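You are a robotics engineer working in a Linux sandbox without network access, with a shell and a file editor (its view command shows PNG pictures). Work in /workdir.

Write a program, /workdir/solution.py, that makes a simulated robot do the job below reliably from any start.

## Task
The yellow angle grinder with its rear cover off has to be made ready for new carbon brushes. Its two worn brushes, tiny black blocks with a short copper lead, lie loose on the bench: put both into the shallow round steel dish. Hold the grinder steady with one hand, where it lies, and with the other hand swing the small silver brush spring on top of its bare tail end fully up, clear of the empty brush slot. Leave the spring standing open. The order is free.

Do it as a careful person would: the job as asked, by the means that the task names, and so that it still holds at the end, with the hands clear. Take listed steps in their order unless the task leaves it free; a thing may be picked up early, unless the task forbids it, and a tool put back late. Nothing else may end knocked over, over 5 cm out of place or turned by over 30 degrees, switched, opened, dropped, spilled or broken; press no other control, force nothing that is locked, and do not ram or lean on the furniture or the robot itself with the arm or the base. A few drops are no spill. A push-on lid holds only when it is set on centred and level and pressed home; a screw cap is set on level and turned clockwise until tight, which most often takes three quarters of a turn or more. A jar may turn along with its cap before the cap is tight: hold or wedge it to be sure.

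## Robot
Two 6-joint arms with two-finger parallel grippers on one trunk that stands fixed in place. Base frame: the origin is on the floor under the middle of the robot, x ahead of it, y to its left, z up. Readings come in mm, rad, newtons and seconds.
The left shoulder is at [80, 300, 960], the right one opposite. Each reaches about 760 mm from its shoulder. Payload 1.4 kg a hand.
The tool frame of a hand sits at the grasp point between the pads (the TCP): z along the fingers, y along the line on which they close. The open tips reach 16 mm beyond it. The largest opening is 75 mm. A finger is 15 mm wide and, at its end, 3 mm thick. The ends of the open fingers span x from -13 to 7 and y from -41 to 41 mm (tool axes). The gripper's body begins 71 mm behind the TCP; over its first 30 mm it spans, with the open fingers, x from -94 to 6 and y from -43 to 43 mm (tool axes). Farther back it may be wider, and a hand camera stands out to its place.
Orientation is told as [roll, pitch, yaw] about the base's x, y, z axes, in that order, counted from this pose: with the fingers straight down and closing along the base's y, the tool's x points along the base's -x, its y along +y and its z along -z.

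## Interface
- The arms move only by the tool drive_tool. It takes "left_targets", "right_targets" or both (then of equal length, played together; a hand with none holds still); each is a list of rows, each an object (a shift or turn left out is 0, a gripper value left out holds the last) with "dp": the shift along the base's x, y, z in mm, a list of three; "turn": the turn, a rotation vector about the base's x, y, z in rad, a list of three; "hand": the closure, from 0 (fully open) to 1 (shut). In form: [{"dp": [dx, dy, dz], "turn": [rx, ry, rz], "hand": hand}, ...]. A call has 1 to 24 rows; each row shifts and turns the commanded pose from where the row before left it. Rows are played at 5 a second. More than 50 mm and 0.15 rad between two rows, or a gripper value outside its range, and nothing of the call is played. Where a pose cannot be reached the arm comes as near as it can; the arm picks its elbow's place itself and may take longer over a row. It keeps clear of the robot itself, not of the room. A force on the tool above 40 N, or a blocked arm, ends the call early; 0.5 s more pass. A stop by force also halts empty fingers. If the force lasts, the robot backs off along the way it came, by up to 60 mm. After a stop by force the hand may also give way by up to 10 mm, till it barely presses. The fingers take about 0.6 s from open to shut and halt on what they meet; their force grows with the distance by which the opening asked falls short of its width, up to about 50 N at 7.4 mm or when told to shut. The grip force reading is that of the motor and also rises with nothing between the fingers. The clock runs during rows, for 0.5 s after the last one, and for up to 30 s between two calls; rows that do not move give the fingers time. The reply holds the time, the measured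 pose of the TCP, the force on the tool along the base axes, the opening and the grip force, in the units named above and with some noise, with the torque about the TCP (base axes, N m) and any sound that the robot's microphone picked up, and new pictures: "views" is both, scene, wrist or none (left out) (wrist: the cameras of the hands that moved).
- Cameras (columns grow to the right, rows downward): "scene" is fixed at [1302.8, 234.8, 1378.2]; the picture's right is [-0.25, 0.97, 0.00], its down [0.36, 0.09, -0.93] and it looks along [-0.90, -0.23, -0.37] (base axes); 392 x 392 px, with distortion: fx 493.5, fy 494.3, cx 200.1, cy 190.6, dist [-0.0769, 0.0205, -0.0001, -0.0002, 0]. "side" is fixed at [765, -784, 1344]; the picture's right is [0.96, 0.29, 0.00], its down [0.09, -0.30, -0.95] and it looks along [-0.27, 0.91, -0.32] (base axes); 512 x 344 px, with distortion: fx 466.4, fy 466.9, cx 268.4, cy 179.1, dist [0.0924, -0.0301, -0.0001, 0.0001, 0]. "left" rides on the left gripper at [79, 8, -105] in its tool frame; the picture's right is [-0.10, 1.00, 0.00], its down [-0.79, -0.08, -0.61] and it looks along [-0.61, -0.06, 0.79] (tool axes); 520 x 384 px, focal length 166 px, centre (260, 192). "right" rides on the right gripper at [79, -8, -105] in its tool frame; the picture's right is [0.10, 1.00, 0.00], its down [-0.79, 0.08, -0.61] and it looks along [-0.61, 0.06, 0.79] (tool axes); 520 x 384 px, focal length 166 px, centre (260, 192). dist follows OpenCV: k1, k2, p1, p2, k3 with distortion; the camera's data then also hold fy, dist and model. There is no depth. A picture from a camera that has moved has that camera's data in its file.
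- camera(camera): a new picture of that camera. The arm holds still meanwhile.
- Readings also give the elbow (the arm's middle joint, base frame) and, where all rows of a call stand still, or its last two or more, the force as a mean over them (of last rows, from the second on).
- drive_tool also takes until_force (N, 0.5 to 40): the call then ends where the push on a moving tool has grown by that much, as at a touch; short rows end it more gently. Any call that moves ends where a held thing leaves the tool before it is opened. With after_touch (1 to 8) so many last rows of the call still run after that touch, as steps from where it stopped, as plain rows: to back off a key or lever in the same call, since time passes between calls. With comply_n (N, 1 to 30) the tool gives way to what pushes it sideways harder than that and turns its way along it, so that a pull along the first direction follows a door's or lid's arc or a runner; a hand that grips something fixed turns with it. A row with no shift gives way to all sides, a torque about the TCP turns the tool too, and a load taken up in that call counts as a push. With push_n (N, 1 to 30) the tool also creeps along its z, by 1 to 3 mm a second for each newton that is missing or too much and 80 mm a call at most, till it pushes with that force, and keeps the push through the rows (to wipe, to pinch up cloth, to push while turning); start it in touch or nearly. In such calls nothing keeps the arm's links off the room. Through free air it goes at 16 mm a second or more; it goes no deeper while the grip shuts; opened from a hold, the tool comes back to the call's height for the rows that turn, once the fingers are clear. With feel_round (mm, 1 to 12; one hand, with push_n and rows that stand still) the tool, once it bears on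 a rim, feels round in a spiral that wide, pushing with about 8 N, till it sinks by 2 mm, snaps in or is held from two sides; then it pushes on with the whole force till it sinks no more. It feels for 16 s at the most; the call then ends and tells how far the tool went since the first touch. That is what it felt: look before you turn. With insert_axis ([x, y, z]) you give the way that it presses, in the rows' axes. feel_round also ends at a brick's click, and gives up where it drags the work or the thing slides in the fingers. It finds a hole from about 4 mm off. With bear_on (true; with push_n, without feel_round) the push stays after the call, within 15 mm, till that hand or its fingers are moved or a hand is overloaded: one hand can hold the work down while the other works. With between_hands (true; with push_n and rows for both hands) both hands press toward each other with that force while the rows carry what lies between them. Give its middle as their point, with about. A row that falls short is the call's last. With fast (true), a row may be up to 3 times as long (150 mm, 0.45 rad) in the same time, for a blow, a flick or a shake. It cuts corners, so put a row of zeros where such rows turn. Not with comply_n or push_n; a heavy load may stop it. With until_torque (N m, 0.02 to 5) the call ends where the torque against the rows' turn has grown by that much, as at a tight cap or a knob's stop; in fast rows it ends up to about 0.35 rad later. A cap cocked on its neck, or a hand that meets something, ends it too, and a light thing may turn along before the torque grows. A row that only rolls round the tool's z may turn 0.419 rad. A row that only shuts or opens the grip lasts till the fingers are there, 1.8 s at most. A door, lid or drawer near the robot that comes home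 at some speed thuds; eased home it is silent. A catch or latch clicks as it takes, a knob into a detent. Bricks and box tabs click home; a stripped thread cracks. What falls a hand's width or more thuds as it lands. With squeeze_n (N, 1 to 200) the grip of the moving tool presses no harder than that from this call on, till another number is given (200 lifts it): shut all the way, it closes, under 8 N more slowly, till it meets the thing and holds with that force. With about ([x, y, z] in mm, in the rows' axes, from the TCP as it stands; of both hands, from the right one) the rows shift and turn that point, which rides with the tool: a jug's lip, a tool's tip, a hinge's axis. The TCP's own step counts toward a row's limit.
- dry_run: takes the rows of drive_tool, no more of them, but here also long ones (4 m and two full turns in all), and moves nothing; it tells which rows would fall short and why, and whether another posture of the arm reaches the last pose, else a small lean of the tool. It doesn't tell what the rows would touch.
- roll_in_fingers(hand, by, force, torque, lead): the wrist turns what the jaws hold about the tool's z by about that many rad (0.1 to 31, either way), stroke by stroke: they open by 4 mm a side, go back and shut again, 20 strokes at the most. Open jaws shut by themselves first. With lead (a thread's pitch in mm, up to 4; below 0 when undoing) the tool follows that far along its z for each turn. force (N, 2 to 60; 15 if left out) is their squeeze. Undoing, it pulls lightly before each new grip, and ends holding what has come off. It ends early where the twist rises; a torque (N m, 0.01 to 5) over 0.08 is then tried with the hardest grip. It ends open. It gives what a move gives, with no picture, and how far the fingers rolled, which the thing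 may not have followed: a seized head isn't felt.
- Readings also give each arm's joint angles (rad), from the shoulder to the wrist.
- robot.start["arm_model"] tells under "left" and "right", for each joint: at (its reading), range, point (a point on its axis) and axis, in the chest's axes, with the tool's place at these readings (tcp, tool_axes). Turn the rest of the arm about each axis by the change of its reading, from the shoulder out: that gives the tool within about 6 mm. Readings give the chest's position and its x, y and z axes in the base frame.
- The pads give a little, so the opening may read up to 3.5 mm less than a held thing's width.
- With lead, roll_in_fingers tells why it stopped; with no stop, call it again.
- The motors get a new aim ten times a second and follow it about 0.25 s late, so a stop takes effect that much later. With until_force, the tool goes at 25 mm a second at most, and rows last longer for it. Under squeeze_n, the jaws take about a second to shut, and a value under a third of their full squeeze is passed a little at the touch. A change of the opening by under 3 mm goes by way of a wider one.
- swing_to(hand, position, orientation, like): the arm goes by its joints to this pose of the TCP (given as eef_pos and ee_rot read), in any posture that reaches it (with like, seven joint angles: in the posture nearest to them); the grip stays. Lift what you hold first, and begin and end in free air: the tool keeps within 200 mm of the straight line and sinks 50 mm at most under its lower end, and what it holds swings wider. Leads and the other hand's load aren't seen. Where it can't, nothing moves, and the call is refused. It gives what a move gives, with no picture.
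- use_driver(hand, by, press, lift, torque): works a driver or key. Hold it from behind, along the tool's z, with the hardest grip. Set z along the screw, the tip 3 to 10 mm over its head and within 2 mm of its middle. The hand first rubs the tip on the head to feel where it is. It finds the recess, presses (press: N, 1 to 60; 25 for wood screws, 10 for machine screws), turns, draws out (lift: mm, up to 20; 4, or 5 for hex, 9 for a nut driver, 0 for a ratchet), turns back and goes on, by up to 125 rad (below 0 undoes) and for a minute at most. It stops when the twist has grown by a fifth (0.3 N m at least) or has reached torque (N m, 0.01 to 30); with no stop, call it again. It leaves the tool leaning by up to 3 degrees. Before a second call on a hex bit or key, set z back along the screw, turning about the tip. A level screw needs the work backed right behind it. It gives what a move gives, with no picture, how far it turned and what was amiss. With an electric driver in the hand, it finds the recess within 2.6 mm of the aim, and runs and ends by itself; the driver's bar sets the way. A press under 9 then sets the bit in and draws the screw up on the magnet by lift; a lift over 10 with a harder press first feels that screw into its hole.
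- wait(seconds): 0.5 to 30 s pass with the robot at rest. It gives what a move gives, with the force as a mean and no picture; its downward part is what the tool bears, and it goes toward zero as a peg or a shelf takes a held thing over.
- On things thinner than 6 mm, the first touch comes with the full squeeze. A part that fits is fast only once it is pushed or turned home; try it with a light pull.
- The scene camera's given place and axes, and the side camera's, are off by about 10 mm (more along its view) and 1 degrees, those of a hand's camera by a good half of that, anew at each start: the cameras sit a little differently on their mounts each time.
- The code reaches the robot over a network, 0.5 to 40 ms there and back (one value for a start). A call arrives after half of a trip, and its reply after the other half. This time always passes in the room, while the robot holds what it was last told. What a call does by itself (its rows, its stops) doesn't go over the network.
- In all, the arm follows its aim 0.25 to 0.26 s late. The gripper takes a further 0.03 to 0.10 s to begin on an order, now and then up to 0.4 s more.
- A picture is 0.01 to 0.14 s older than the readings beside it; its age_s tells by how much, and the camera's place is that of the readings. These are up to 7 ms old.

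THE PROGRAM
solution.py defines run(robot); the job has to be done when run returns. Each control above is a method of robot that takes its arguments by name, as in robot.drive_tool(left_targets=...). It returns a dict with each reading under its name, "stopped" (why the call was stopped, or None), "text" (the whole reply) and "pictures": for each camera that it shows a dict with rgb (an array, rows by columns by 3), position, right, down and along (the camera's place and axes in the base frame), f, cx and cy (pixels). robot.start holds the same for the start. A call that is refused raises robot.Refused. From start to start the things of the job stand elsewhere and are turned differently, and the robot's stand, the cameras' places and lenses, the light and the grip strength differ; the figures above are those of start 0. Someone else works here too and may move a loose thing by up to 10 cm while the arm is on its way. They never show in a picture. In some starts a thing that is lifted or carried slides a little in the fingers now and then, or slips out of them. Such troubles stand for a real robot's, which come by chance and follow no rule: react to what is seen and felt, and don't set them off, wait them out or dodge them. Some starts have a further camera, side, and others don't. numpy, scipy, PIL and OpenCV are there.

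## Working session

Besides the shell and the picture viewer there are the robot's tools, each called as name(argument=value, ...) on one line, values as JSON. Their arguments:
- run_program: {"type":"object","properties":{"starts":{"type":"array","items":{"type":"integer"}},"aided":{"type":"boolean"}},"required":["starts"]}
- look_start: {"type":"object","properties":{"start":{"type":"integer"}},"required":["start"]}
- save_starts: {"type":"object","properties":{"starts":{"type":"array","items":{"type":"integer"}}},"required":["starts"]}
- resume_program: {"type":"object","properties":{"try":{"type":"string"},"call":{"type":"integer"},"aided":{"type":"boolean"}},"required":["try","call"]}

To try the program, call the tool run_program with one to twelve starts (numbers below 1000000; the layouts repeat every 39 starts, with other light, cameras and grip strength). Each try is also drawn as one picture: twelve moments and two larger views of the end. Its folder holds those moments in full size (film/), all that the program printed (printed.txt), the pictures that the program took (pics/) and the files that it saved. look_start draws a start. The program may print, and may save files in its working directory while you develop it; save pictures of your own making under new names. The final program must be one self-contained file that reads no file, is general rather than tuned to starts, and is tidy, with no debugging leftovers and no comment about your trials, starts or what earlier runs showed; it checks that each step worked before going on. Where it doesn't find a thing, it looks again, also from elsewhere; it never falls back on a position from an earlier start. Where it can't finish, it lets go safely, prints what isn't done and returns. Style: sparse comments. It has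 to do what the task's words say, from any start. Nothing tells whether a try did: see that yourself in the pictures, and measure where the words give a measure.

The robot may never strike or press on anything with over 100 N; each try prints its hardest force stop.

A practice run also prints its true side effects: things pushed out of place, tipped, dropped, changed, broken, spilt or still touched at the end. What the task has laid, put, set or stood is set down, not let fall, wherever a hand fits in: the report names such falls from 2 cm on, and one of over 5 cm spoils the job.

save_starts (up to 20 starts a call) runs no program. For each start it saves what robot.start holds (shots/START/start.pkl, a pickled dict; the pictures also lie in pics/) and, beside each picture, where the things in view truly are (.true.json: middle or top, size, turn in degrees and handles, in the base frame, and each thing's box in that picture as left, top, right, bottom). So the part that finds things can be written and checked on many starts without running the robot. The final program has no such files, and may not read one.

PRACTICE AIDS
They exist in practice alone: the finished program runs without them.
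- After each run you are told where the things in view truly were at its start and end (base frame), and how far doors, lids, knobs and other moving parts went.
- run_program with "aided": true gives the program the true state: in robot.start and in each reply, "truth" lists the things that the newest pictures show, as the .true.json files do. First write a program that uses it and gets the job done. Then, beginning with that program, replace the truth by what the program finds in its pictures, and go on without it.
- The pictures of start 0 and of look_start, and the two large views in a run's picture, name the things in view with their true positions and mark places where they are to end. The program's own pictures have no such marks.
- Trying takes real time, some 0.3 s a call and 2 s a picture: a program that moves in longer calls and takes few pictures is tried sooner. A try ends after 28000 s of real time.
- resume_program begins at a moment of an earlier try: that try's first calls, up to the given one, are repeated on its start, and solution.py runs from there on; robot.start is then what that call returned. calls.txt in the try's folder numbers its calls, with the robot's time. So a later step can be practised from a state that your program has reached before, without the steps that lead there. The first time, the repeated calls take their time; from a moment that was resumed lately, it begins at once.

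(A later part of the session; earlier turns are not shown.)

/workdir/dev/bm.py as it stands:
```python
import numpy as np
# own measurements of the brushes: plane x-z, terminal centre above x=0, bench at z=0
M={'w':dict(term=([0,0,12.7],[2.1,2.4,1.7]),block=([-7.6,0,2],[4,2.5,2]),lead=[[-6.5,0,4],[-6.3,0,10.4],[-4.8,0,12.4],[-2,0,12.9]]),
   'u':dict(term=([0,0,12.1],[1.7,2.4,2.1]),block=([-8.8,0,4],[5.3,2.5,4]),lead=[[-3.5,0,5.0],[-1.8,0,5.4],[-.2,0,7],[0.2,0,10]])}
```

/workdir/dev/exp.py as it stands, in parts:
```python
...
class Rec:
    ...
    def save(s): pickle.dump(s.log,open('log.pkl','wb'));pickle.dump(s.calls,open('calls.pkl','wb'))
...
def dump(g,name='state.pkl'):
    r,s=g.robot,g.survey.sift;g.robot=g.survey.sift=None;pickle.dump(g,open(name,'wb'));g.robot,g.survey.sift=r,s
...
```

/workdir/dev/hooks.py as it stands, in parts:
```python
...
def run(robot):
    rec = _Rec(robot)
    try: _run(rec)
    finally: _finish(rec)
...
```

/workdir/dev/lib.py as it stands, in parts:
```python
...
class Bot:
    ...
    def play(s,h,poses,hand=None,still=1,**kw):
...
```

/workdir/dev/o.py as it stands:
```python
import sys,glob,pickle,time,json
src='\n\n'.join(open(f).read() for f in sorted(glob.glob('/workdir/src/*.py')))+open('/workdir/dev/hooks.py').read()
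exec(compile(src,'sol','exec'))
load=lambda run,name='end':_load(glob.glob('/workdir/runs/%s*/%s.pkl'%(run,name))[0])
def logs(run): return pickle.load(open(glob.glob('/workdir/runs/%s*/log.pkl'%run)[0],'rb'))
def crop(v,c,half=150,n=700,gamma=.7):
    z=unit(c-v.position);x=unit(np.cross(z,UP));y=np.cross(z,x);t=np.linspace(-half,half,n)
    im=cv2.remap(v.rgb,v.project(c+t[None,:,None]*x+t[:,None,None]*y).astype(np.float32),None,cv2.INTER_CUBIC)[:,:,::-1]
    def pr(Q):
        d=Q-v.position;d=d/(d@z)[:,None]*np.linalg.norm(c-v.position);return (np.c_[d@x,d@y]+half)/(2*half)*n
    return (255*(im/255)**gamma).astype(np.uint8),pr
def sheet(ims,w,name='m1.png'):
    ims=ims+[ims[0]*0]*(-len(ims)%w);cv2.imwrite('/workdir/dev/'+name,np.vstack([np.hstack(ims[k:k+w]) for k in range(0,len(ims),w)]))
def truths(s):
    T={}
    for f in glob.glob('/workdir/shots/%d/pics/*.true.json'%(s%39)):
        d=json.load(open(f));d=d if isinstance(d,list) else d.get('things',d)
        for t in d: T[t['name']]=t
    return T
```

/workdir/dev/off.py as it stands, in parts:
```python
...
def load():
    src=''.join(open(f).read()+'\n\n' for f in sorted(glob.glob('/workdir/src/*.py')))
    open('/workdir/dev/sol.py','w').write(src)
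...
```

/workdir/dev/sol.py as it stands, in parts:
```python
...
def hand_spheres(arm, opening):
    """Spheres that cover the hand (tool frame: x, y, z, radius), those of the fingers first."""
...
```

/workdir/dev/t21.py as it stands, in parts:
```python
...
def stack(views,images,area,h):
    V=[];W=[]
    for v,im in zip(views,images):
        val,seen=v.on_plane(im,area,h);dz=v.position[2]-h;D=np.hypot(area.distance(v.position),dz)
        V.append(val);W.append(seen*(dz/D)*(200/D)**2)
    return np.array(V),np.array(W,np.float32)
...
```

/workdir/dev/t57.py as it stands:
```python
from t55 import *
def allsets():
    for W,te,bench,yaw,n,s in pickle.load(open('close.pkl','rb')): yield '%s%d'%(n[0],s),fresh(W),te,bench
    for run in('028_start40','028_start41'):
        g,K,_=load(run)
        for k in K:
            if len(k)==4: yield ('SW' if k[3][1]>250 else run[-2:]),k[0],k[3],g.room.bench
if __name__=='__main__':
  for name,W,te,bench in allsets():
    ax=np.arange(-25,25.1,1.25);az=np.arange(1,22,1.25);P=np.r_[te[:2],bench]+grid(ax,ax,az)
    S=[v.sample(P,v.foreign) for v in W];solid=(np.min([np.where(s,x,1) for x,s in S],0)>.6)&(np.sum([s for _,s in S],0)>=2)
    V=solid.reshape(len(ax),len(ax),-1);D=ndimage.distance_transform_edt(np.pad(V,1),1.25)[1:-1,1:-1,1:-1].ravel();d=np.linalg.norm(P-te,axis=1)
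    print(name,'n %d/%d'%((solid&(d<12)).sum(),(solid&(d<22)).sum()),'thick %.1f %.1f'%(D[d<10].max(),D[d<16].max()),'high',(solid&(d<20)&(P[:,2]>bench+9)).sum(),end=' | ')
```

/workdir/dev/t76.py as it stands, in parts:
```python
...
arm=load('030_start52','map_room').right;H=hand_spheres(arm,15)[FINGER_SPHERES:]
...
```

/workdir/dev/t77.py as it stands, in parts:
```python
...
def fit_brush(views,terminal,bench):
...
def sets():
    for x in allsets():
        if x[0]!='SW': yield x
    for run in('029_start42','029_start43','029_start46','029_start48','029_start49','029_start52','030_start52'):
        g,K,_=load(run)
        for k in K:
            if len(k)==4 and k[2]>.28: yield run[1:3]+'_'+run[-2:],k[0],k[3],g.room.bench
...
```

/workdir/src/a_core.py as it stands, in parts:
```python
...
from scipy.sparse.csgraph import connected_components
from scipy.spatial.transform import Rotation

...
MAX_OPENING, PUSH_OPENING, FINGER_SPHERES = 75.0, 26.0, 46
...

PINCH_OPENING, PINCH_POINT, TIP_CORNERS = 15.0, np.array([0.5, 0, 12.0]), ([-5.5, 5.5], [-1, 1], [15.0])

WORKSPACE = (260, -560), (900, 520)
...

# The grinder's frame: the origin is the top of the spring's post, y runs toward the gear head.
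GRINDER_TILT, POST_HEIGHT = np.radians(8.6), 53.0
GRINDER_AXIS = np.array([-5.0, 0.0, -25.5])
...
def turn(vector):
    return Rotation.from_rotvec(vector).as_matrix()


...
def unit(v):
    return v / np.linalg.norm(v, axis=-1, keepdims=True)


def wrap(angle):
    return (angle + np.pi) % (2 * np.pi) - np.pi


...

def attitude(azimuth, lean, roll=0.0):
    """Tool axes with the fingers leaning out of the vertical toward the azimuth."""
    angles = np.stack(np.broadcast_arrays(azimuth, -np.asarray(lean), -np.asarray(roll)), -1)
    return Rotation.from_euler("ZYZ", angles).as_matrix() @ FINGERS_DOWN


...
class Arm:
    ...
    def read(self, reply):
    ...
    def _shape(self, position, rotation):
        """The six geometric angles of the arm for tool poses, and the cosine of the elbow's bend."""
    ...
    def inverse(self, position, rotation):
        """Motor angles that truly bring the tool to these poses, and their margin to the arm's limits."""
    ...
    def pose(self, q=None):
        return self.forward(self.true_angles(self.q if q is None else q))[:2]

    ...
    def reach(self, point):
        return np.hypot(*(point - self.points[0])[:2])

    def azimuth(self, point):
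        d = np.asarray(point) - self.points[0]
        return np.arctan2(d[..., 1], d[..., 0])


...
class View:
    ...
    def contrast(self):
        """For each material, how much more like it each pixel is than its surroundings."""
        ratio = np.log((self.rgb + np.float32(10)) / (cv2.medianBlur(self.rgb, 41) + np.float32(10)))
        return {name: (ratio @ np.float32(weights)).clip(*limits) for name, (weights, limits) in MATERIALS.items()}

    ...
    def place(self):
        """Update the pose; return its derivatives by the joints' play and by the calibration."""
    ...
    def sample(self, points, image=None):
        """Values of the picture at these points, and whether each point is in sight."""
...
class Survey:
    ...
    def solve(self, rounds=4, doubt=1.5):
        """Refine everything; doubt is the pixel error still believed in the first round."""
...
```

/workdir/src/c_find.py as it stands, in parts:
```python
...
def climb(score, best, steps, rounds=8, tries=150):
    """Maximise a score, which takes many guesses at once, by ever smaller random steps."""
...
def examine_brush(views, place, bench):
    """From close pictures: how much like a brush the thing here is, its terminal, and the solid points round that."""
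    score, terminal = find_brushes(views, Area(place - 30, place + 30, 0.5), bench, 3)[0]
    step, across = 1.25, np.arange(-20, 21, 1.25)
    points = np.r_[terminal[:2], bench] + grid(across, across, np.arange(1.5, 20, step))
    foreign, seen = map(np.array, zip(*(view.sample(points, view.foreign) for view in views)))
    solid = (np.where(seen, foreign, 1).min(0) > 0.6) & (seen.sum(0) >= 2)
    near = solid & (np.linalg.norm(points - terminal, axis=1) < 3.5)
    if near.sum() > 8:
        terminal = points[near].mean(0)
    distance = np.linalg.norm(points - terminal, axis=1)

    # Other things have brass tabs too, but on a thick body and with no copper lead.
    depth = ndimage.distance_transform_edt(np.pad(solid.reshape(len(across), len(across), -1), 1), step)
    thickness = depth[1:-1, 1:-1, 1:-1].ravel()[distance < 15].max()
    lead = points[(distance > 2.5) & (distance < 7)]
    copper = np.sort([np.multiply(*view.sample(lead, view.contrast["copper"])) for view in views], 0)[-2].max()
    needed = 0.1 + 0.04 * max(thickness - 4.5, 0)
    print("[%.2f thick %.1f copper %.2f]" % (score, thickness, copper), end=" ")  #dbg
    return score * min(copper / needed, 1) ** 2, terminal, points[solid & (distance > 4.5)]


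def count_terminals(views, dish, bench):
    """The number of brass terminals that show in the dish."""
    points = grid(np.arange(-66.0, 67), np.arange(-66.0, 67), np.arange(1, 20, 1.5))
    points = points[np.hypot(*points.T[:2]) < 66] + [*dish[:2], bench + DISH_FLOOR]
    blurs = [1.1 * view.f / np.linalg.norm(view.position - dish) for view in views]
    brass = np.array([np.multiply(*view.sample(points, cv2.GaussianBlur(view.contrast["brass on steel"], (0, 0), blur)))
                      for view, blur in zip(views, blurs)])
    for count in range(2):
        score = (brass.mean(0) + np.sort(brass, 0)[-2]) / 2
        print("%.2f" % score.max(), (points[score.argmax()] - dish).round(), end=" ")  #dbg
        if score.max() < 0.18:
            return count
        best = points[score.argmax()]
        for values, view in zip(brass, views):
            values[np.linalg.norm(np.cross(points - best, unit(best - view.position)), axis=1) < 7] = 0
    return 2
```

View /workdir/dev/m1.png

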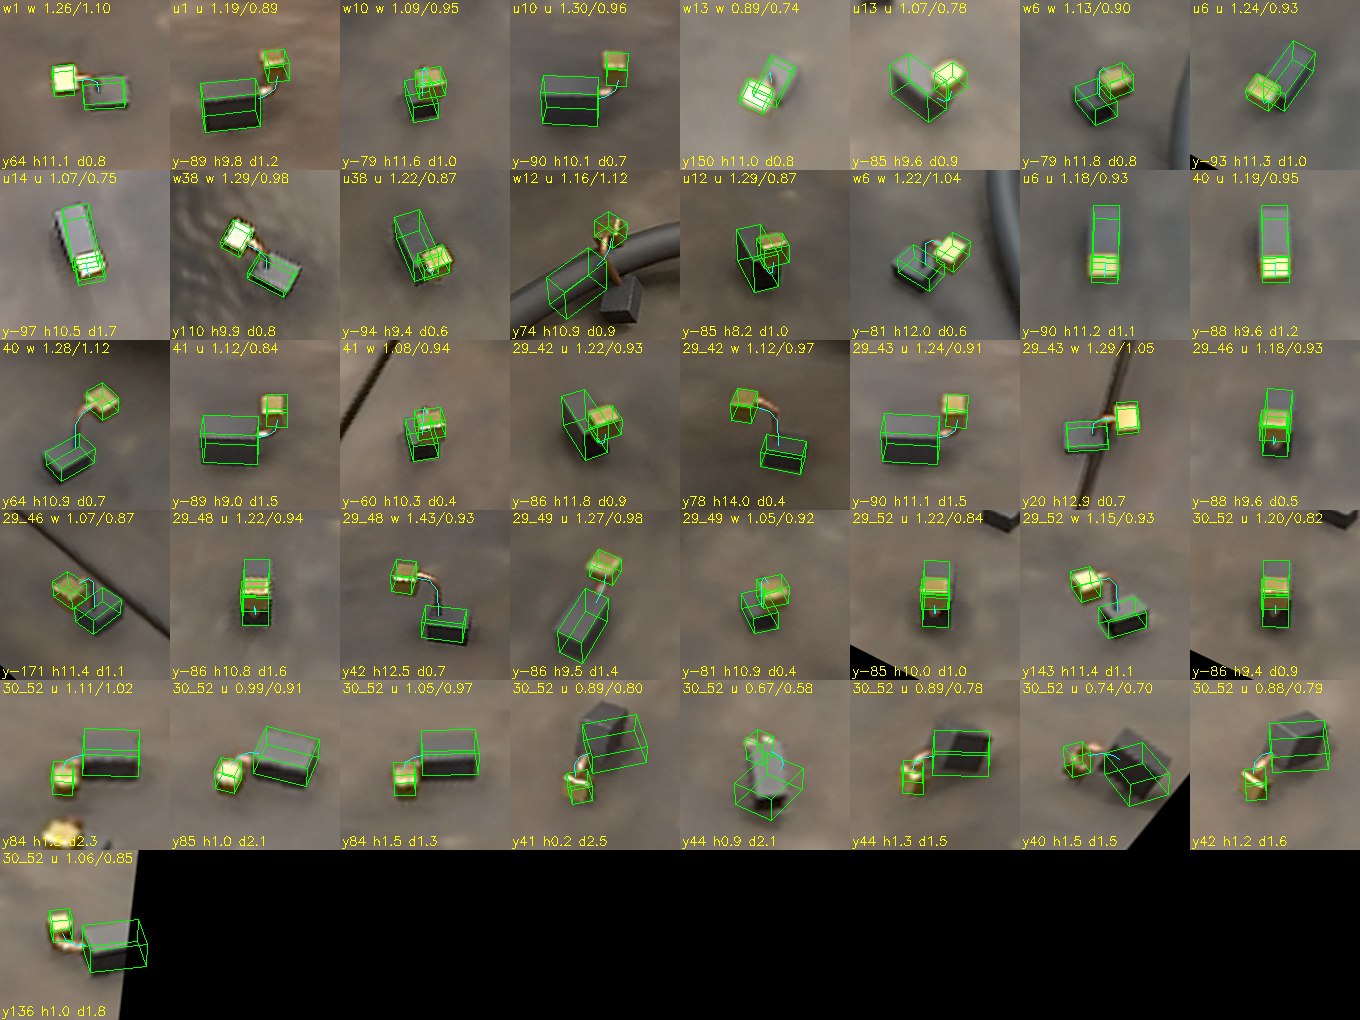

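```bash
cd /workdir/dev && sleep 560; python -c "
import numpy as np;D=np.load('/workdir/dev/pinch.npy');print(D.shape)"
```

```text
(34000, 21)
```

```bash
cd /workdir/dev && cat > nn.py <<'E'
import numpy as np,pickle
from bm import M
def feats(kind,flat,op,tcp,R):
    n=len(R);kind,flat,op=[np.broadcast_to(a,n)*1. for a in(kind,flat,op)]
    out=[kind[:,None],flat[:,None],(op[:,None]-17)/5,R.reshape(n,9)*1.5]
    for part in('term','block'):
        P=np.where(kind[:,None]>0,M['u'][part][0],M['w'][part][0])*1.
        P=np.where(flat[:,None]>0,np.c_[P[:,0],-P[:,2],P[:,1]+2.5],P)
        out.append((np.einsum('ni,nij->nj',P-tcp,R)-[0,0,12])/4)
    low=tcp[:,2]+15*R[:,2,2]-5.5*np.abs(R[:,2,0])-(op/2+2.8)*np.abs(R[:,2,1])
    return np.hstack(out+[low[:,None]/3,np.abs(R[:,2,1:2])*2]).astype(np.float32)
def fwd(W,X,keep=None):
    for i in range(0,len(W),2):
        if keep is not None: keep.append(X)
        X=X@W[i]+W[i+1]
        if i<len(W)-2: X=np.maximum(X,0)
    return X[:,0]
def train(X,y,hid=(128,128,64),ep=40,seed=0,wd=.05,lr=3e-3):
    rng=np.random.default_rng(seed);s=[X.shape[1],*hid,1];W=[]
    for a,b in zip(s,s[1:]): W+=[(rng.normal(size=(a,b))*(1.5/a)**.5).astype(np.float32),np.zeros(b,np.float32)]
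    m=[w*0 for w in W];v=[w*0 for w in W];t=0;T=ep*(len(X)//256)
    for e in range(ep):
        I=rng.permutation(len(X))
        for k in range(len(X)//256):
            i=I[k*256:k*256+256];A=[];p=1/(1+np.exp(-fwd(W,X[i],A).clip(-30,30)));g=((p-y[i])/256)[:,None].astype(np.float32);G=[]
            for j in range(len(A)-1,-1,-1): G=[A[j].T@g,g.sum(0)]+G;g=(g@W[2*j].T)*(A[j]>0)
            t+=1;l=lr*min(t/200,1)*(1-t/T)
            for w,a,b,g in zip(W,m,v,G):
                a*=.9;a+=.1*g;b*=.99;b+=.01*g*g;w-=l*(a/(np.sqrt(b)+1e-8)+wd*w)
    return W
def data(name='pinch.npy'):
    D=np.load('/workdir/dev/'+name);kind,flat,v,op=D[:,:4].T;return kind,flat,op,D[:,4:7],D[:,7:16].reshape(-1,3,3),D[:,16]
def mirror(kind,flat,op,tcp,R,y):
    k=flat==0;S=np.diag([1,-1,1.]);return [np.concatenate([a,b]) for a,b in zip((kind,flat,op,tcp,R,y),(kind[k],flat[k],op[k],tcp[k]@S,S@R[k]@S,y[k]))]
ll=lambda z,y:np.mean(np.logaddexp(0,z)-y*z)
if __name__=='__main__':
    D=data();te=[a[:4000] for a in D];tr=mirror(*[a[4000:] for a in D]);X=feats(*tr[:5]);Ws=[train(X,tr[5],seed=s,ep=30,wd=.1) for s in range(2)]
    z=np.mean([fwd(W,feats(*te[:5])) for W in Ws],0);print(len(X),'ll',ll(z,te[5]),'acc',np.mean((z>0)==te[5]));pickle.dump(Ws,open('nn.pkl','wb'))
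E
sleep 550; python -c "
import numpy as np;D=np.load('/workdir/dev/pinch.npy');print(D.shape)"
```

```text
(56000, 21)
```

```bash
cd /workdir/dev && sleep 570; python -c "
import numpy as np;D=np.load('/workdir/dev/pinch.npy');print(D.shape)"
```

```text
(77000, 21)
```

```bash
cd /workdir/dev && cat > t78.py <<'E'
exec(open('/workdir/dev/o.py').read())
import nn
from bm import M
Ws=pickle.load(open('nn.pkl','rb'))
g=load('030_start52','map_room');arm=g.right;room=g.room;rng=np.random.default_rng(0);H=hand_spheres(arm,15)[FINGER_SPHERES:]
def prob(kind,flat,op,tcp,R,sig=1.3,n=24):
    N=np.random.default_rng(1).normal(size=(n,3))*sig;N=np.r_[N,-N]
    return np.mean([1/(1+np.exp(-np.mean([nn.fwd(W,nn.feats(kind,flat,op,tcp+d,R)) for W in Ws],0))) for d in N],0)
def cands(te,G=6,S=.985,n=400000):
    sw,le,ro=rng.uniform([-.9,0,-2.2],[.9,1.4,2.2],(n,3)).T;R=attitude(arm.azimuth(te)+sw,le,ro);op=rng.choice([12,15,19,24],n)
    slip=rng.uniform([-6,-4,-7],[6,4,3],(n,3));tcp=te-np.einsum('nij,nj->ni',R,PINCH_POINT+slip)
    sh,st=arm._shape(tcp,R);q,m=arm.inverse(tcp,R);lim=np.minimum(q-arm.limits[:,0],arm.limits[:,1]-q).min(1)
    gap=((H[:,:3]@R[:,2].T).T+tcp[:,2:]-920-H[:,3]).min(1);low=tcp[:,2]-920+15*R[:,2,2]-5.5*np.abs(R[:,2,0])-(op/2+2.8)*np.abs(R[:,2,1])
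    k=np.nonzero((gap>G)&(st<S)&(lim>0)&(low>-1.5))[0][:6000];return R[k],tcp[k],op[k],slip[k],low[k],le[k],ro[k],sw[k]
def cases(L=(13,14,21,29,38,15,34,1)):
  for s in L:
    for t in truths(s).values():
        if t['name'] not in('worn carbon brush','used carbon brush') or (t['name'][0]=='u' and s not in(13,21,29)): continue
        k=t['name'][0];Z=turn([0,0,np.radians(t['yaw'])]);o=np.r_[t['centre'][:2],920]+Z@[4.8 if k=='w' else 6.2,0,0]
        yield s,k,Z,o
if __name__=='__main__':
  for s,k,Z,o in cases():
    R,tcp,op,slip,low,le,ro,sw=cands(o+M[k]['term'][0])
    if not len(R): print(s,k,'none');continue
    p=prob(k=='u',0,op,(tcp-o)@Z,Z.T@R,n=8);i=np.argsort(-p)[:200];p2=prob(k=='u',0,op[i],((tcp-o)@Z)[i],(Z.T@R)[i]);j=i[p2.argmax()]
    c=(np.abs(slip-[0,0,-1]).max(1)<2)&(op==15)
    print(s,k,'r%d n%d centred %.2f best %.2f'%(arm.reach(o),len(R),p[c].mean(),p2.max()),'op',op[j],'slip',slip[j]*[1,np.sign(R[j,2,1]),1],'tilt %.2f lean %.2f roll %.1f sw %.1f low %.1f'%(R[j,2,1],le[j],ro[j],sw[j],low[j]),'op15 %.2f'%p2[op[i]==15].max(initial=0))
E
sleep 330; pgrep -f t76.py | wc -l; python nn.py && python t78.py
```

```text
3
147019 ll 0.212344544080693 acc 0.9125
13 w r695 n6000 centred 0.98 best 1.00 op 19 slip [-1.8  1.6 -2.4] tilt 0.62 lean 0.84 roll 2.2 sw 0.0 low -1.3 op15 1.00
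13 u r676 n6000 centred 0.75 best 1.00 op 19 slip [-3.6  0.9 -1.1] tilt -0.63 lean 0.74 roll -1.9 sw -0.0 low 0.2 op15 1.00
14 w r773 n4 centred nan best 0.34 op 15 slip [ 5.8 -2.4  1.8] tilt 0.90 lean 1.29 roll 1.2 sw -0.2 low 5.5 op15 0.34
21 w r762 n314 centred 0.96 best 1.00 op 24 slip [-1.4 -1.3  0.4] tilt -0.90 lean 1.13 roll -1.7 sw 0.3 low -1.0 op15 0.99
21 u r661 n6000 centred 0.77 best 1.00 op 19 slip [-5.   1.5 -1.5] tilt -0.63 lean 0.76 roll -2.0 sw -0.2 low -0.1 op15 1.00
29 w r695 n6000 centred 0.99 best 1.00 op 15 slip [-1.9  0.7 -1.5] tilt -0.48 lean 0.99 roll -0.6 sw 0.0 low 0.2 op15 1.00
29 u r613 n6000 centred 0.87 best 1.00 op 24 slip [ 0.2  2.2 -1.7] tilt -0.47 lean 0.63 roll -0.9 sw 0.7 low -1.3 op15 1.00
38 w r723 n6000 centred 0.90 best 1.00 op 24 slip [-3.  -0.7 -1.4] tilt 0.62 lean 0.85 roll 2.2 sw -0.0 low -0.3 op15 1.00
15 w r676 n6000 centred 0.91 best 1.00 op 19 slip [-3.4  2.3 -1.8] tilt 0.56 lean 0.69 roll 2.1 sw 0.1 low 0.0 op15 1.00
34 w r671 n6000 centred 0.70 best 1.00 op 19 slip [ 2.3  1.9 -3.4] tilt 0.47 lean 0.94 roll 0.6 sw -0.5 low 0.4 op15 1.00
1 w r644 n6000 centred 0.54 best 1.00 op 15 slip [ 1.  -0.  -3.3] tilt -0.27 lean 0.93 roll -0.3 sw 0.4 low 3.2 op15 1.00/workdir/dev/t78.py:27: RuntimeWarning: Mean of empty slice.
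  print(s,k,'r%d n%d centred %.2f best %.2f'%(arm.reach(o),len(R),p[c].mean(),p2.max()),'op',op[j],'slip',slip[j]*[1,np.sign(R[j,2,1]),1],'tilt %.2f lean %.2f roll %.1f sw %.1f low %.1f'%(R[j,2,1],le[j],ro[j],sw[j],low[j]),'op15 %.2f'%p2[op[i]==15].max(initial=0))
numpy/_core/_methods.py:144: RuntimeWarning: invalid value encountered in divide
  ret = ret.dtype.type(ret / rcount)
```

```bash
cd /workdir/dev && cat > gf.py <<'E'
import numpy as np,nn
from bm import M
def grid(*a): return np.stack(np.meshgrid(*a,indexing='ij'),-1).reshape(-1,len(a))
def box(m,h,step):
    P=grid(*(np.linspace(-1,1,max(2,1+round(2*x/step))) for x in h));return m+P[(np.abs(P)==1).sum(1)>=2]*h
def line(p,step): return np.vstack([np.linspace(a,b,2+int(np.linalg.norm(np.subtract(a,b))/step))[:-1] for a,b in zip(p,p[1:])])
def pts(k,flat):
    m=M[k];A=[box(*map(np.array,m['term']),2.),box(*map(np.array,m['block']),1.5),line(m['lead'],1.5)]
    P=np.vstack(A);r=np.r_[np.zeros(len(P)-len(A[2])),np.full(len(A[2]),.8)];T=np.array([m['term'][0],m['block'][0]],float)
    f=(lambda P:np.c_[P[:,0],-P[:,2],P[:,1]+2.5]) if flat else (lambda P:P)
    return f(P),r,f(T)
def inset(x,z): return np.minimum(np.minimum(15.5-z,6.7-x),(x+np.interp(z,[0,13,15.5],[13,7,5.5]))*.9)
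def F(k,flat,op,tcp,R):
    P,r,T=pts(k,flat);x,y,z=np.moveaxis((P-tcp[:,None])@R,-1,0);s=np.sign(R[:,2,1:2]);y=y*s;op=np.broadcast_to(op,len(R))[:,None]
    e=inset(x,z)+r;f={}
    pen=np.minimum(np.minimum(np.abs(y)+r-op/2,op/2+np.interp(z,[0,13,15.5],[6.4,4,2.6])-np.abs(y)+r),e)
    f['enter']=pen.max(1).clip(-.5,1.5);f['push']=np.where(pen>0,15.5-z+r,0).max(1).clip(0,5)
    ok=(e>0)&(np.abs(y)<op/2+1);C=[]
    for sg in(1,-1):
        v=np.where(ok,sg*y+r,-20);w=np.exp((v-v.max(1,keepdims=True))/.4);w/=w.sum(1,keepdims=True);C.append([(w*a).sum(1) for a in(x,y+sg*r,z,e)])
    (xu,yu,zu,eu),(xl,yl,zl,el)=C;w=(yu-yl).clip(.5);any_=ok.any(1)
    f['skew']=np.where(any_,np.arctan2(np.hypot(xu-xl,zu-zl),w),1.5);f['skew2']=(f['skew']-.5).clip(0)
    f['lever']=np.where(any_,np.hypot(xu-xl,zu-zl),0).clip(0,10)/5
    f['width']=np.where(any_,w,0).clip(0,4)/4;f['wide']=np.where(any_,w-6,0).clip(0,8)/4
    f['eu']=np.where(any_,eu,0).clip(0,3);f['el']=np.where(any_,el,0).clip(0,3);f['emin']=np.minimum(f['eu'],f['el'])
    c=np.where(any_,yu+yl,0)/2;t=np.abs(R[:,2,1]);f['c+']=c.clip(0,6);f['c-']=(-c).clip(0,6);f['tc+']=t*f['c+'];f['tc-']=t*f['c-'];f['tilt']=t
    tx,ty,tz=np.moveaxis((T-tcp[:,None])@R,-1,0);te=inset(tx,tz);f['eT']=te[:,0].clip(-2,3);f['eB']=te[:,1].clip(-4,3);f['eany']=te.max(1).clip(-2,3)
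    f['emax']=np.where(np.abs(y)<op/2,e,-9).max(1).clip(-1,5)
    low=tcp[:,2]+15*R[:,2,2]-5.5*np.abs(R[:,2,0])-(op[:,0]/2+2.8)*t;f['press']=(-low).clip(0)
    f['yT']=np.abs(ty[:,0]).clip(0,6);f['tipT']=(15.5-tz[:,0]).clip(-2,5)
    f['dz']=np.where(any_,zl-zu,0).clip(-6,6)/3;f['adz']=np.abs(f['dz'])
    return f
def table(D):
    kind,flat,op,tcp,R,y=D;X=None
    for k in(0,1):
        for fl in(0,1):
            i=np.nonzero((kind==k)&(flat==fl))[0];f=F('wu'[k],fl,op[i],tcp[i],R[i])
            if X is None: X=np.zeros((len(y),len(f)))
            X[i]=np.array(list(f.values())).T
    return list(f),X
def logit(X,y):
    A=np.c_[X,np.ones(len(X))];w=np.zeros(A.shape[1])
    for _ in range(7):
        p=1/(1+np.exp(-A@w));w+=np.linalg.solve((A*(p*(1-p))[:,None]).T@A+1e-2*np.eye(len(w)),A.T@(y-p))
    return w,nn.ll(A@w,y)
if __name__=='__main__':
    np.set_printoptions(precision=2,suppress=True,linewidth=200)
    D=nn.data();names,X=table(D);y=D[5];print(len(y),len(pts('u',0)[0]))
    W=nn.train(X[4000:].astype('f'),y[4000:],hid=(48,32),ep=15);print('nn on feats',nn.ll(nn.fwd(W,X[:4000].astype('f')),y[:4000]))
    sel=[]
    for _ in range(10):
        r=[(logit(X[:30000,sel+[j]],y[:30000])[1],j) for j in range(len(names)) if j not in sel];sel.append(min(r)[1]);w,l=logit(X[:,sel],y);print(names[sel[-1]],'%.3f'%l,w)
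E
python gf.py
```

```text
90000 83
nn on feats 0.25556185093017264
eT 0.558 [ 0.61 -0.73]
push 0.379 [ 1.01 -0.78  0.29]
tc- 0.350 [ 1.03 -0.68 -0.58  0.76]
emax 0.329 [ 0.49 -0.71 -0.59  0.96 -2.3 ]
tipT 0.321 [ 0.26 -0.75 -0.59  0.9   0.28 -2.44]
enter 0.318 [ 0.26 -0.52 -0.55  0.94  0.27 -0.7  -2.83]
dz 0.315 [ 0.25 -0.46 -0.56  0.95  0.25 -0.8   0.31 -2.85]
width 0.312 [ 0.27 -0.45 -0.55  0.79  0.25 -0.8   0.31  5.39 -7.62]
yT 0.311 [ 0.22 -0.43 -0.55  0.82  0.25 -0.81  0.3   5.4  -0.12 -7.46]
eB 0.308 [ 0.12 -0.39 -0.54  0.94  0.25 -0.67  0.29  5.54 -0.14 -0.13 -8.32]
```

```bash
cd /workdir/dev && cat > t79.py <<'E'
from t77 import *
import nn,warnings,io,contextlib,t78;warnings.simplefilter('ignore')
from bm import M
for run in('029_start43','029_start46','029_start48','029_start52','030_start52'):
    g,K,_=load(run);L,C=logs(run);K=[k for k in K if len(k)==4 and k[2]>.28];arm=g.right
    shut=[i for i,c in enumerate(C) if c and c[1].get('squeeze_n')==15]
    for (W,pl,sc,te),i in list(zip(K,shut))[:2]:
        for v in W: v.dark=v.foreign
        with contextlib.redirect_stdout(io.StringIO()): te=examine_brush(W,te,g.room.bench)[1]
        s,k,p=fit_brush(W,te,g.room.bench)[0];k='wu'[k];Z=turn([0,0,p[3]]);o=p[:3]-M[k]['term'][0]
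        for j in range(i-8,i): arm.read(L[j])
        tcp,R=arm.pose();arm.read(L[i]);tcp2,_=arm.pose()
        print(run,k,'slip',((p[:3]-tcp)@R-PINCH_POINT)*[1,np.sign(R[2,1]),1],'tilt %.2f'%R[2,1],'p0 %.2f p1.3 %.2f'%tuple(t78.prob(k=='u',0,15,((tcp-o)@Z)[None],(Z.T@R)[None],sig=s)[0] for s in(.3,1.3)),'open',arm.opening,'moved',tcp2-tcp)
E
python t79.py
```

```text
029_start43 u slip [-0.1 -0.6 -0. ] tilt 0.43 p0 1.00 p1.3 1.00 open 6.2 moved [0.1 0.1 0.2]Traceback (most recent call last):
  File "/workdir/dev/t79.py", line 11, in <module>
    for j in range(i-8,i): arm.read(L[j])
                           ~~~~~~~~^^^^^^
  File "sol", line 134, in read
KeyError: 'right_eef_pos'
```

```bash
cd /workdir/dev && sed -i "s/for j in range(i-8,i): arm.read(L\[j\])/for j in range(i-8,i): 'right_eef_pos' in L[j] and arm.read(L[j])/" t79.py && python t79.py
```

```text
029_start43 u slip [-0.1 -0.6 -0. ] tilt 0.43 p0 1.00 p1.3 1.00 open 6.2 moved [0.1 0.1 0.2]
029_start43 w slip [ 1.9 -0.  -3.8] tilt 0.00 p0 1.00 p1.3 1.00 open 4.3 moved [-0.7 -0.2 -0.2]
029_start46 u slip [ 2.5 -0.2 -4.1] tilt -0.43 p0 1.00 p1.3 0.99 open 5.3 moved [-0.  -0.2 -0.4]
029_start46 w slip [ 1.5 -0.9 -2.7] tilt -0.04 p0 1.00 p1.3 1.00 open 4.0 moved [ 0.1 -0.1  0. ]
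029_start48 u slip [-0.2 -2.2  1.6] tilt -0.47 p0 0.96 p1.3 0.81 open 6.6 moved [1.5 0.3 0.6]
029_start48 w slip [-0.7 -1.5  0.3] tilt -0.24 p0 1.00 p1.3 1.00 open 4.2 moved [ 0.6  0.6 -0.5]
029_start52 u slip [ 3.8 -0.5 -4.1] tilt 0.66 p0 0.96 p1.3 0.91 open 6.6 moved [ 0.4  0.7 -1.7]
029_start52 w slip [ 0.7 -0.4 -4.1] tilt -0.66 p0 1.00 p1.3 1.00 open 3.5 moved [3.  0.7 5.6]
030_start52 u slip [ 3.1 -0.6 -3.6] tilt 0.66 p0 0.98 p1.3 0.95 open 0.0 moved [-1.7  1.9 -0.8]
030_start52 u slip [16.4 12.9 13. ] tilt -0.60 p0 0.00 p1.3 0.00 open 0.0 moved [ 0.2  0.9 -0.1]
```

```bash
cd /workdir/dev && python nn.py && cat > t80.py <<'E'
from t78 import *
import gf
from scipy.optimize import nnls
np.set_printoptions(precision=3)
def F2(k,flat,op,tcp,R):
    P,r,T=gf.pts(k,flat);x,y,z=np.moveaxis((P-tcp[:,None])@R,-1,0);s=np.sign(R[:,2,1:2]);y=y*s;op=np.broadcast_to(op,len(R))[:,None];t=np.abs(R[:,2,1])
    e=gf.inset(x,z)+r;f={};sp=lambda v,s=1.:s*np.logaddexp(0,v/s)
    pen=np.minimum(np.minimum(np.abs(y)+r-op/2,op/2+4-np.abs(y)+r),e);a=pen.max(1)
    for o in(0,1,2): f['enter%d'%o]=sp(a+o-1,.7)
    for o in(1,2,3): f['push%d'%o]=(np.clip((pen+o)/(o+1),0,1)**2*(16.5-z).clip(0,6)).max(1)
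    tx,ty,tz=np.moveaxis((T-tcp[:,None])@R,-1,0);te=gf.inset(tx,tz);ty=ty*s
    for o in(-1,0,1,2,3):
        f['eT%d'%o]=sp(o-te[:,0]);f['teT%d'%o]=t*sp(o-te[:,0]);f['eany%d'%o]=sp(o-te.max(1));f['tip%d'%o]=sp(o+1-15.5+tz[:,0]);f['ttip%d'%o]=t*f['tip%d'%o]
    em=np.where(np.abs(y)<op/2,e,-9).max(1)
    for o in(2,3,4): f['emax%d'%o]=sp(o-em)
    f['yT']=ty[:,0]**2;f['tyT-']=t*sp(-ty[:,0]);f['tyT+']=t*sp(ty[:,0]-1);f['t']=t;f['t2']=t*t
    w=np.clip((e+1.5)/3,0,1)
    for o in(2,4):
        f['lo%d'%o]=(w*(-y-o).clip(0,6)).max(1);f['up%d'%o]=(w*(y-o).clip(0,6)).max(1);f['tlo%d'%o]=t*f['lo%d'%o];f['tup%d'%o]=t*f['up%d'%o]
    f['lo-up']=sp(f['lo2']-f['up2']);f['tlo-up']=t*f['lo-up']
    low=tcp[:,2]+15*R[:,2,2]-5.5*np.abs(R[:,2,0])-(op[:,0]/2+2.8)*t;f['press']=sp(-low)
    return f
if __name__=='__main__':
  D=nn.data();D=[a[:40000] for a in D];kind,flat,op,tcp,R,y=D
  if not __import__('os').path.exists('pavg.npy'): np.save('pavg.npy',prob(kind,flat,op,tcp,R,n=12))
  p=np.load('pavg.npy');gf.F=F2;names,X=gf.table(D)
  for fl in(0,1):
    k=(flat==fl)&(p>(.35,.1)[fl]);Y=-np.log(p[k]);A=X[k];wt=p[k]**2;print('flat',fl,k.sum(),np.percentile(p[flat==fl],[50,90,99]));sel=[]
    for _ in range(6):
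        r=[(nnls(A[:,sel+[j]]*wt[:,None],Y*wt)[1],j) for j in range(len(names)) if j not in sel];sel.append(min(r)[1]);w,l=nnls(A[:,sel]*wt[:,None],Y*wt)
        c=X[flat==fl][:,sel]@w;o=np.argsort(c);pp=p[flat==fl][o]
        print(names[sel[-1]],'%.3f'%(l/np.linalg.norm(wt)),w,'top2%% %.3f top10%% %.3f'%(pp[:len(o)//50].mean(),pp[:len(o)//10].mean()))
E
python t80.py
```

```text
150547 ll 0.2126259162914134 acc 0.9095
flat 0 22851 [0.838 0.994 1.   ]
enter2 0.107 [0.079] top2% 0.792 top10% 0.835
eT2 0.091 [0.065 0.11 ] top2% 0.997 top10% 0.987
push3 0.088 [0.013 0.115 0.033] top2% 0.996 top10% 0.987
tlo-up 0.086 [0.    0.108 0.033 0.016] top2% 0.995 top10% 0.988
ttip0 0.085 [0.    0.086 0.034 0.015 0.158] top2% 0.995 top10% 0.988
yT 0.085 [0.    0.081 0.032 0.013 0.161 0.002] top2% 0.996 top10% 0.989
flat 1 2439 [0.001 0.663 0.982]
eany3 0.176 [0.074] top2% 0.088 top10% 0.214
push3 0.157 [0.055 0.042] top2% 0.892 top10% 0.612
t2 0.151 [0.044 0.038 1.623] top2% 0.946 top10% 0.759
emax2 0.147 [0.013 0.042 1.642 0.347] top2% 0.948 top10% 0.763
eany-1 0.144 [0.    0.043 1.761 0.264 0.181] top2% 0.950 top10% 0.761
teT2 0.143 [0.    0.043 1.369 0.25  0.165 0.045] top2% 0.951 top10% 0.762
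```

```bash
cd /workdir && python - <<'E'
import re
p='src/a_core.py';s=open(p).read()
s=s.replace('''PINCH_OPENING, PINCH_POINT, TIP_CORNERS = 15.0, np.array([0.5, 0, 12.0]), ([-5.5, 5.5], [-1, 1], [15.0])
''','''PINCH_POINT, TIP_END, TIP_HALF_WIDTH = np.array([0.5, 0, 12.0]), 15.5, 5.5
''')
s=s.replace('''
# The grinder's frame:''','''# The brushes, from the middle of the terminal: the block's middle, its half size, and the course of the lead.
BRUSH_FORMS = [([-7.6, 0, -10.7], [4, 2.5, 2], [[-6.5, 0, -8.7], [-6.3, 0, -2.3], [-4.8, 0, -0.3], [-2.5, 0, 0]]),
               ([-8.8, 0, -8.1], [5.3, 2.5, 4], [[-3.5, 0, -7.1], [-1.8, 0, -6.7], [-0.2, 0, -5.1], [0.2, 0, -2.5]])]
TERMINAL_HALF_SIZE = np.array([1.9, 2.4, 1.9])

# The grinder's frame:''')
s=s.replace('''def attitude(azimuth''','''def box(middle, half_size, step):
    """Points that fill a box."""
    return middle + grid(*(np.linspace(-h, h, max(2, 1 + round(2 * h / step))) for h in half_size))


def attitude(azimuth''')
open(p,'w').write(s)
p='src/c_find.py';s=open(p).read()
s=s.replace('''def count_terminals(''','''class Brush:
    """A brush's form fitted to close pictures, and the solid points of other things near it."""

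    def __init__(self, views, terminal, solids, bench):
        angles = np.arange(24) * np.pi / 12
        rests = np.vstack([grid(angles, angles, [0]), grid(angles, [0], [-np.pi / 2, np.pi / 2])])
        fits = []
        for middle, half_size, lead in BRUSH_FORMS:
            lead = np.vstack([np.linspace(a, b, 5)[:-1] for a, b in zip(lead, lead[1:])])
            self.form = np.array(middle), np.array(half_size), lead
            poses = np.c_[np.tile(terminal, (len(rests), 1)), rests]
            poses = poses[np.abs(self.placed(poses, self.outline())[..., 2].min(1) - bench) < 6]
            for pose in poses[np.argsort(-self.score(views, poses))[:3]]:
                fits.append((*climb(lambda p: self.score(views, p), pose, [0.7, 0.7, 0.7, 0.1, 0, 0], 5, 60), self.form))
        self.pose, self.fit, self.form = max(fits, key=lambda fit: fit[1])
        self.fits = sorted(fits, key=lambda fit: -fit[1])  #dbg
        self.views = views
        points = self.points()
        self.floor = (2 * points[:, 2].min() + bench) / 3
        self.others = solids[cKDTree(points).query(solids)[0] > 3.5]

    @staticmethod
    def placed(poses, points):
        return points @ np.swapaxes(Rotation.from_euler("ZYX", poses[..., 3:]).as_matrix(), -1, -2) + poses[..., None, :3]

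    def outline(self):
        middle, half_size, lead = self.form
        sides = np.vstack([lead + [0, side, 0] for side in (-0.8, 0.8)])
        return np.vstack([box(0, TERMINAL_HALF_SIZE, 4), box(middle, half_size, 3), sides])

    def points(self):
        return self.placed(self.pose, self.outline())

    def grips(self):
        """The middles of the terminal and of the block."""
        return self.placed(self.pose, np.array([np.zeros(3), self.form[0]]))

    def score(self, views, poses):
        def shown(points, image, unseen):
            return np.array([np.where(seen, values, unseen) for values, seen in
                             (view.sample(self.placed(poses, points), image(view)) for view in views)])

        middle, half_size, lead = self.form
        block, around = (shown(points, lambda v: v.foreign, 1).min(0).mean(1) for points in
                         (box(middle, half_size - 0.5, 1.7), middle + (box(0, [1, 1, 1], 1) * (half_size + 2.5))[np.arange(27) != 13]))
        copper = shown(lead, lambda v: v.contrast["copper"], 0).mean((0, 2))
        brass = shown(box(0, TERMINAL_HALF_SIZE - 0.6, 1.3), lambda v: v.contrast["brass"], 0).mean((0, 2))
        return (block - 0.55) * (0.3 + half_size.prod() / 150) - _A * around + _C * copper + brass - 0.05 * (poses[:, 4] != 0)


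def count_terminals(''')
s=s.replace("terminal, points[solid & (distance > 4.5)]","terminal, points[solid]").replace("np.arange(-20, 21, 1.25)","np.arange(-25, 26, 1.25)")
open(p,'w').write(s)
p='src/a_core.py';s=open(p).read()
s=s.replace("from scipy.spatial.transform","from scipy.spatial import cKDTree\nfrom scipy.spatial.transform");open(p,'w').write(s)
E
cd dev && cat > t81.py <<'E'
import t77,t57,t55
exec(open('/workdir/dev/o.py').read())
import io,contextlib
S=[]
for name,W,te,bench in t77.sets():
    with contextlib.redirect_stdout(io.StringIO()): _,te,so=examine_brush(W,te,bench)
    S.append((name,W,te,so,bench))
def kind(f): return 'wu'[int(f[2][1][2]>3)]
if __name__=='__main__':
  for _A,_C in((0,1.5),(.5,3),(1,3),(.5,5)):
    o=[];t0=time.time()
    for name,W,te,so,bench in S:
        b=Brush(W,te,so,bench);f=b.fits[0];alt=[x for x in b.fits if kind(x)!=kind(f) or np.abs(wrap(x[0][3:]-f[0][3:])).max()>.6]
        o.append('%s%s%s/%d'%(name[:3]+':' if name in('w12',) else '',kind(f),'' if f[0][4]==0 else '(%d)'%np.degrees(wrap(f[0][4])),100*(f[1]-alt[0][1])))
    print(_A,_C,'%.1fs'%((time.time()-t0)/len(S)),' '.join(o))
E
python t81.py
```

```text
0 1.5 0.3s w/6 u(-15)/16 w/8 u/13 w/7 u/14 w/12 u/14 u(-15)/16 w/4 u/19 w12:u(-90)/2 u/18 w/11 u/14 u/12 w/5 u/13 w/10 u/14 w/10 u/17 w/6 u/14 w/7 u/14 w/15 u/18 w/10 u/18 u(-75)/0 u/18 u/6 u/6 u/5 u(-135)/10 u(-135)/4 u/4 u(-150)/9 u/2 u/6
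0.5 3 0.3s u(-75)/1 u(-15)/25 w/6 u(-15)/19 w/9 u/25 w/11 u/25 u(-15)/31 u(-90)/1 u/33 w12:u(-90)/17 u/29 w/6 u/24 u(-15)/16 w/1 u(-15)/22 w/10 u(-15)/26 w/8 u(-15)/27 w/4 u(-15)/24 w/6 u(-15)/24 w/14 u/34 w/8 u/32 u(-75)/7 u/32 u/10 u/10 u/7 u(-150)/12 u(-135)/2 u/2 u(-150)/14 u(-150)/1 u/4
1 3 0.3s u(-75)/3 u(-15)/30 w/5 u(-15)/22 w/9 u/27 w/11 u/31 u(-15)/37 u(-90)/3 u/37 w12:u(-90)/12 u/33 w/6 u/30 u(-15)/19 u(-75)/0 u(-15)/25 w/8 u(-15)/31 w/5 u(-15)/31 w/2 u(-15)/29 w/4 u(-15)/28 w/12 u/38 w/7 u/36 u(-75)/8 u/37 u/12 u/9 u/8 u(-150)/21 u(-135)/8 u(-150)/2 u(-150)/19 u/3 u/3
0.5 5 0.3s u(-75)/10 u(-15)/31 w/8 u(-15)/22 w/12 u/33 w/9 u/31 u(-15)/43 u(-90)/6 u/41 w12:u(-90)/23 u/38 w/1 u/30 u(-15)/18 u(-75)/3 u(-15)/29 w/13 u(-15)/33 w/6 u(-15)/37 w/1 u(-15)/30 w/3 u(-15)/31 w/13 u/42 w/6 u/44 u(-75)/14 u/43 u/13 u/12 u/8 u(-135)/16 u(-135)/2 u/0 u(-150)/16 u(-150)/21 u/3
```

```bash
cd /workdir && python - <<'E'
p='src/c_find.py';s=open(p).read()
a=s.index("        block, around = (shown");b=s.index("        copper = shown")
s=s[:a]+"        block = shown(box(middle, half_size - 0.5, 1.7), lambda v: v.foreign, 1).min(0).mean(1)\n"+s[b:]
s=s.replace("(block - 0.55) * (0.3 + half_size.prod() / 150) - _A * around + _C * copper + brass - 0.05 * (poses[:, 4] != 0)","(block - _A) * (_B + half_size.prod() / _E) + _C * copper + brass - _P * (poses[:, 4] != 0)")
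open(p,'w').write(s)
E
cd dev && sed -i 's/for _A,_C in.*/for _A,_B,_E,_C,_P in((.65,.3,80,1.5,.12),(.7,.6,80,2,.15),(.75,.3,50,2,.15),(.8,.6,60,3,.2)):/' t81.py && python t81.py
```

```text
0.65 1.5 0.2s w/15 u/27 w/18 u/24 w/17 u/24 w/24 u/25 u/21 w/11 u/31 w12:w/3 u/30 w/23 u/23 u/21 w/14 u/24 w/20 u/26 w/20 u/28 w/13 u/22 w/15 u/25 w/25 u/29 w/21 u/29 w/8 u/29 u/7 u/9 u/8 u(-135)/4 u/1 u/9 u(-135)/7 u/9 u/14
0.7 2 0.2s w/23 u/31 w/29 u/27 w/27 u/27 w/36 u/26 u/23 w/19 u/34 w12:w/11 u/33 w/33 u/25 u/24 w/22 u/26 w/31 u/28 w/32 u/31 w/21 u/24 w/24 u/29 w/37 u/33 w/33 u/33 w/16 u/34 u/6 u/7 u/5 u(-135)/7 u(-135)/0 u/6 u(-135)/6 u/6 u/13
0.75 2 0.2s w/23 u/35 w/28 u/31 w/28 u/30 w/36 u/30 u/27 w/17 u/38 w12:w/8 u/37 w/34 u/29 u/27 w/21 u/29 w/30 u/32 w/31 u/35 w/20 u/28 w/24 u/33 w/36 u/37 w/32 u/37 w/16 u/37 u/9 u/10 u/8 u(-135)/7 u(-135)/2 u/8 u(-135)/8 u/9 u/16
0.8 3 0.2s w/33 u/40 w/40 u/35 w/39 u/34 w/48 u/32 u/30 w/27 u/42 w12:w/21 u/40 w/45 u/32 u/30 w/32 u/32 w/42 u/34 w/43 u/40 w/32 u/33 w/35 u/38 w/51 u/43 w/44 u/43 w/24 u/43 u/5 u/6 u/4 u(-135)/9 w/6 u/5 u(-135)/4 u/5 u/12
```

```bash
cd /workdir && python - <<'E'
p='src/c_find.py';s=open(p).read()
a=s.index("class Brush:");b=s.index("def count_terminals")
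s=s[:a]+'''def placed(poses, points):
    """Points of a thing in the room, for one or many poses (x, y, z, yaw, pitch, roll)."""
    return points @ np.swapaxes(Rotation.from_euler("ZYX", poses[..., 3:]).as_matrix(), -1, -2) + poses[..., None, :3]


def brush_score(views, poses, form):
    """How well the pictures show a brush of this form at the poses."""
    def shown(points, image):
        values, seen = map(np.array, zip(*(view.sample(placed(poses, points), image(view)) for view in views)))
        return np.where(seen, values, np.nan)

    middle, half_size, lead = map(np.array, form)
    block = np.nan_to_num(np.fmin.reduce(shown(box(middle, half_size - 0.5, 1.7), lambda v: v.foreign)) - 0.75).mean(1)
    terminal = shown(box(0, TERMINAL_HALF_SIZE - 0.4, 1.3), lambda v: v.contrast["brass"] + 0.5 * v.foreign)
    copper = shown(polyline(lead), lambda v: v.contrast["copper"])
    return (block * (0.6 + half_size.prod() / 70) + np.nan_to_num(terminal).mean((0, 2))
            + 2.5 * np.nan_to_num(copper).mean((0, 2)))


class Brush:
    """A brush as fitted to close pictures, and the solid points of other things near it."""

    def __init__(self, views, terminal, solids, bench):
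        angles = np.arange(24) * np.pi / 12
        rests = np.vstack([grid(angles, angles, [0]), grid(angles, [0], [-np.pi / 2, np.pi / 2])])
        fits = []
        for form in BRUSH_FORMS:
            middle, half_size, lead = form
            outline = np.vstack([box(0, TERMINAL_HALF_SIZE, 4), box(middle, half_size, 3),
                                 polyline(lead) + [0, 0.8, 0], polyline(lead) - [0, 0.8, 0]])
            poses = np.c_[np.tile(terminal, (len(rests), 1)), rests]
            poses = poses[np.abs(placed(poses, outline)[..., 2].min(1) - bench) < 7]
            for pose in poses[np.argsort(0.17 * (poses[:, 4] != 0) - brush_score(views, poses, form))[:3]]:
                pose, fit = climb(lambda p: brush_score(views, p, form), pose, [0.7, 0.7, 0.7, 0.1, 0, 0], 5, 60)
                fits.append((fit - 0.17 * (pose[4] != 0), pose, form, outline))
        _, self.pose, self.form, outline = max(fits, key=lambda fit: fit[0])
        self.terminal, self.points = self.pose[:3], placed(self.pose, outline)
        self.grips = placed(self.pose, np.array([[0, 0, 0], self.form[0]]))
        self.floor = (2 * self.points[:, 2].min() + bench) / 3
        self.others = solids[cKDTree(self.points).query(solids)[0] > 3.5]

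    def sight(self, view):
        """How far from its place the brush shows, across the line of sight, and how clearly."""
        along = unit(self.terminal - view.position)
        side = unit(np.cross(along, view.rotation[:, 1]))
        across = np.c_[[side, np.cross(along, side)], np.zeros((2, 3))]

        def score(shifts):
            return brush_score([view], self.pose + shifts @ across, self.form)

        shifts = grid(np.arange(-6, 6.1), np.arange(-6, 6.1))
        shift, fit = climb(score, shifts[score(shifts).argmax()], 0.5, 4, 40)
        return shift @ across[:, :3], fit


'''+s[b:]
open(p,'w').write(s)
p='src/a_core.py';s=open(p).read()
s=s.replace('''def attitude(azimuth''','''def polyline(corners):
    return np.vstack([np.linspace(a, b, 4, endpoint=False) for a, b in zip(corners, corners[1:])])


def attitude(azimuth''')
open(p,'w').write(s)
E
cd dev && cat > t82.py <<'E'
exec(open('/workdir/dev/o.py').read())
import io,contextlib
def draw(v,b,shift,n=170,half=16):
    p=b.pose+np.r_[shift,0,0,0];im,pr=crop(v,placed(p,np.array([[-3,0,-3.]]))[0],half,n);im=np.ascontiguousarray(im)
    for c,h in((0,TERMINAL_HALF_SIZE),b.form[:2]):
        C=grid([-1,1],[-1,1],[-1,1]);P=pr(placed(p,c+C*h)).round().astype(int)
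        for i in range(8):
            for j in range(i):
                if (C[i]!=C[j]).sum()==1: cv2.line(im,P[i],P[j],(0,255,0),1)
    return im
def txt(im,a,b=''):
    cv2.putText(im,a,(2,12),0,.42,(0,255,255),1);cv2.putText(im,b,(2,len(im)-5),0,.42,(0,255,255),1);return im
if __name__=='__main__':
  out=[]
  for run in('028_start40','029_start42','029_start43','029_start46','029_start48','029_start49','029_start52','030_start52'):
    g,K,_=load(run);V=g.survey.views
    for W,pl,sc,te in [k for k in K if len(k)==4 and k[2]>.28][:3]:
        with contextlib.redirect_stdout(io.StringIO()): _,te,so=examine_brush(W,pl,g.room.bench)
        b=Brush(W,te,so,g.room.bench);v=V[V.index(W[-1])+1];v.play[:]=0;v.place();sh,f=b.sight(v)
        b2=__import__('copy').copy(b);b2.pose=b.pose+[0,25,0,0,0,0]
        out.append(txt(draw(v,b,sh),'%s %.2f/%.2f o%d'%(run[-2:],f,b2.sight(v)[1],len(b.others)),'%s f%.1f'%(sh.round(1),b.floor-g.room.bench)))
  sheet(out,6)
E
python t82.py
```

```text
(no output)
```

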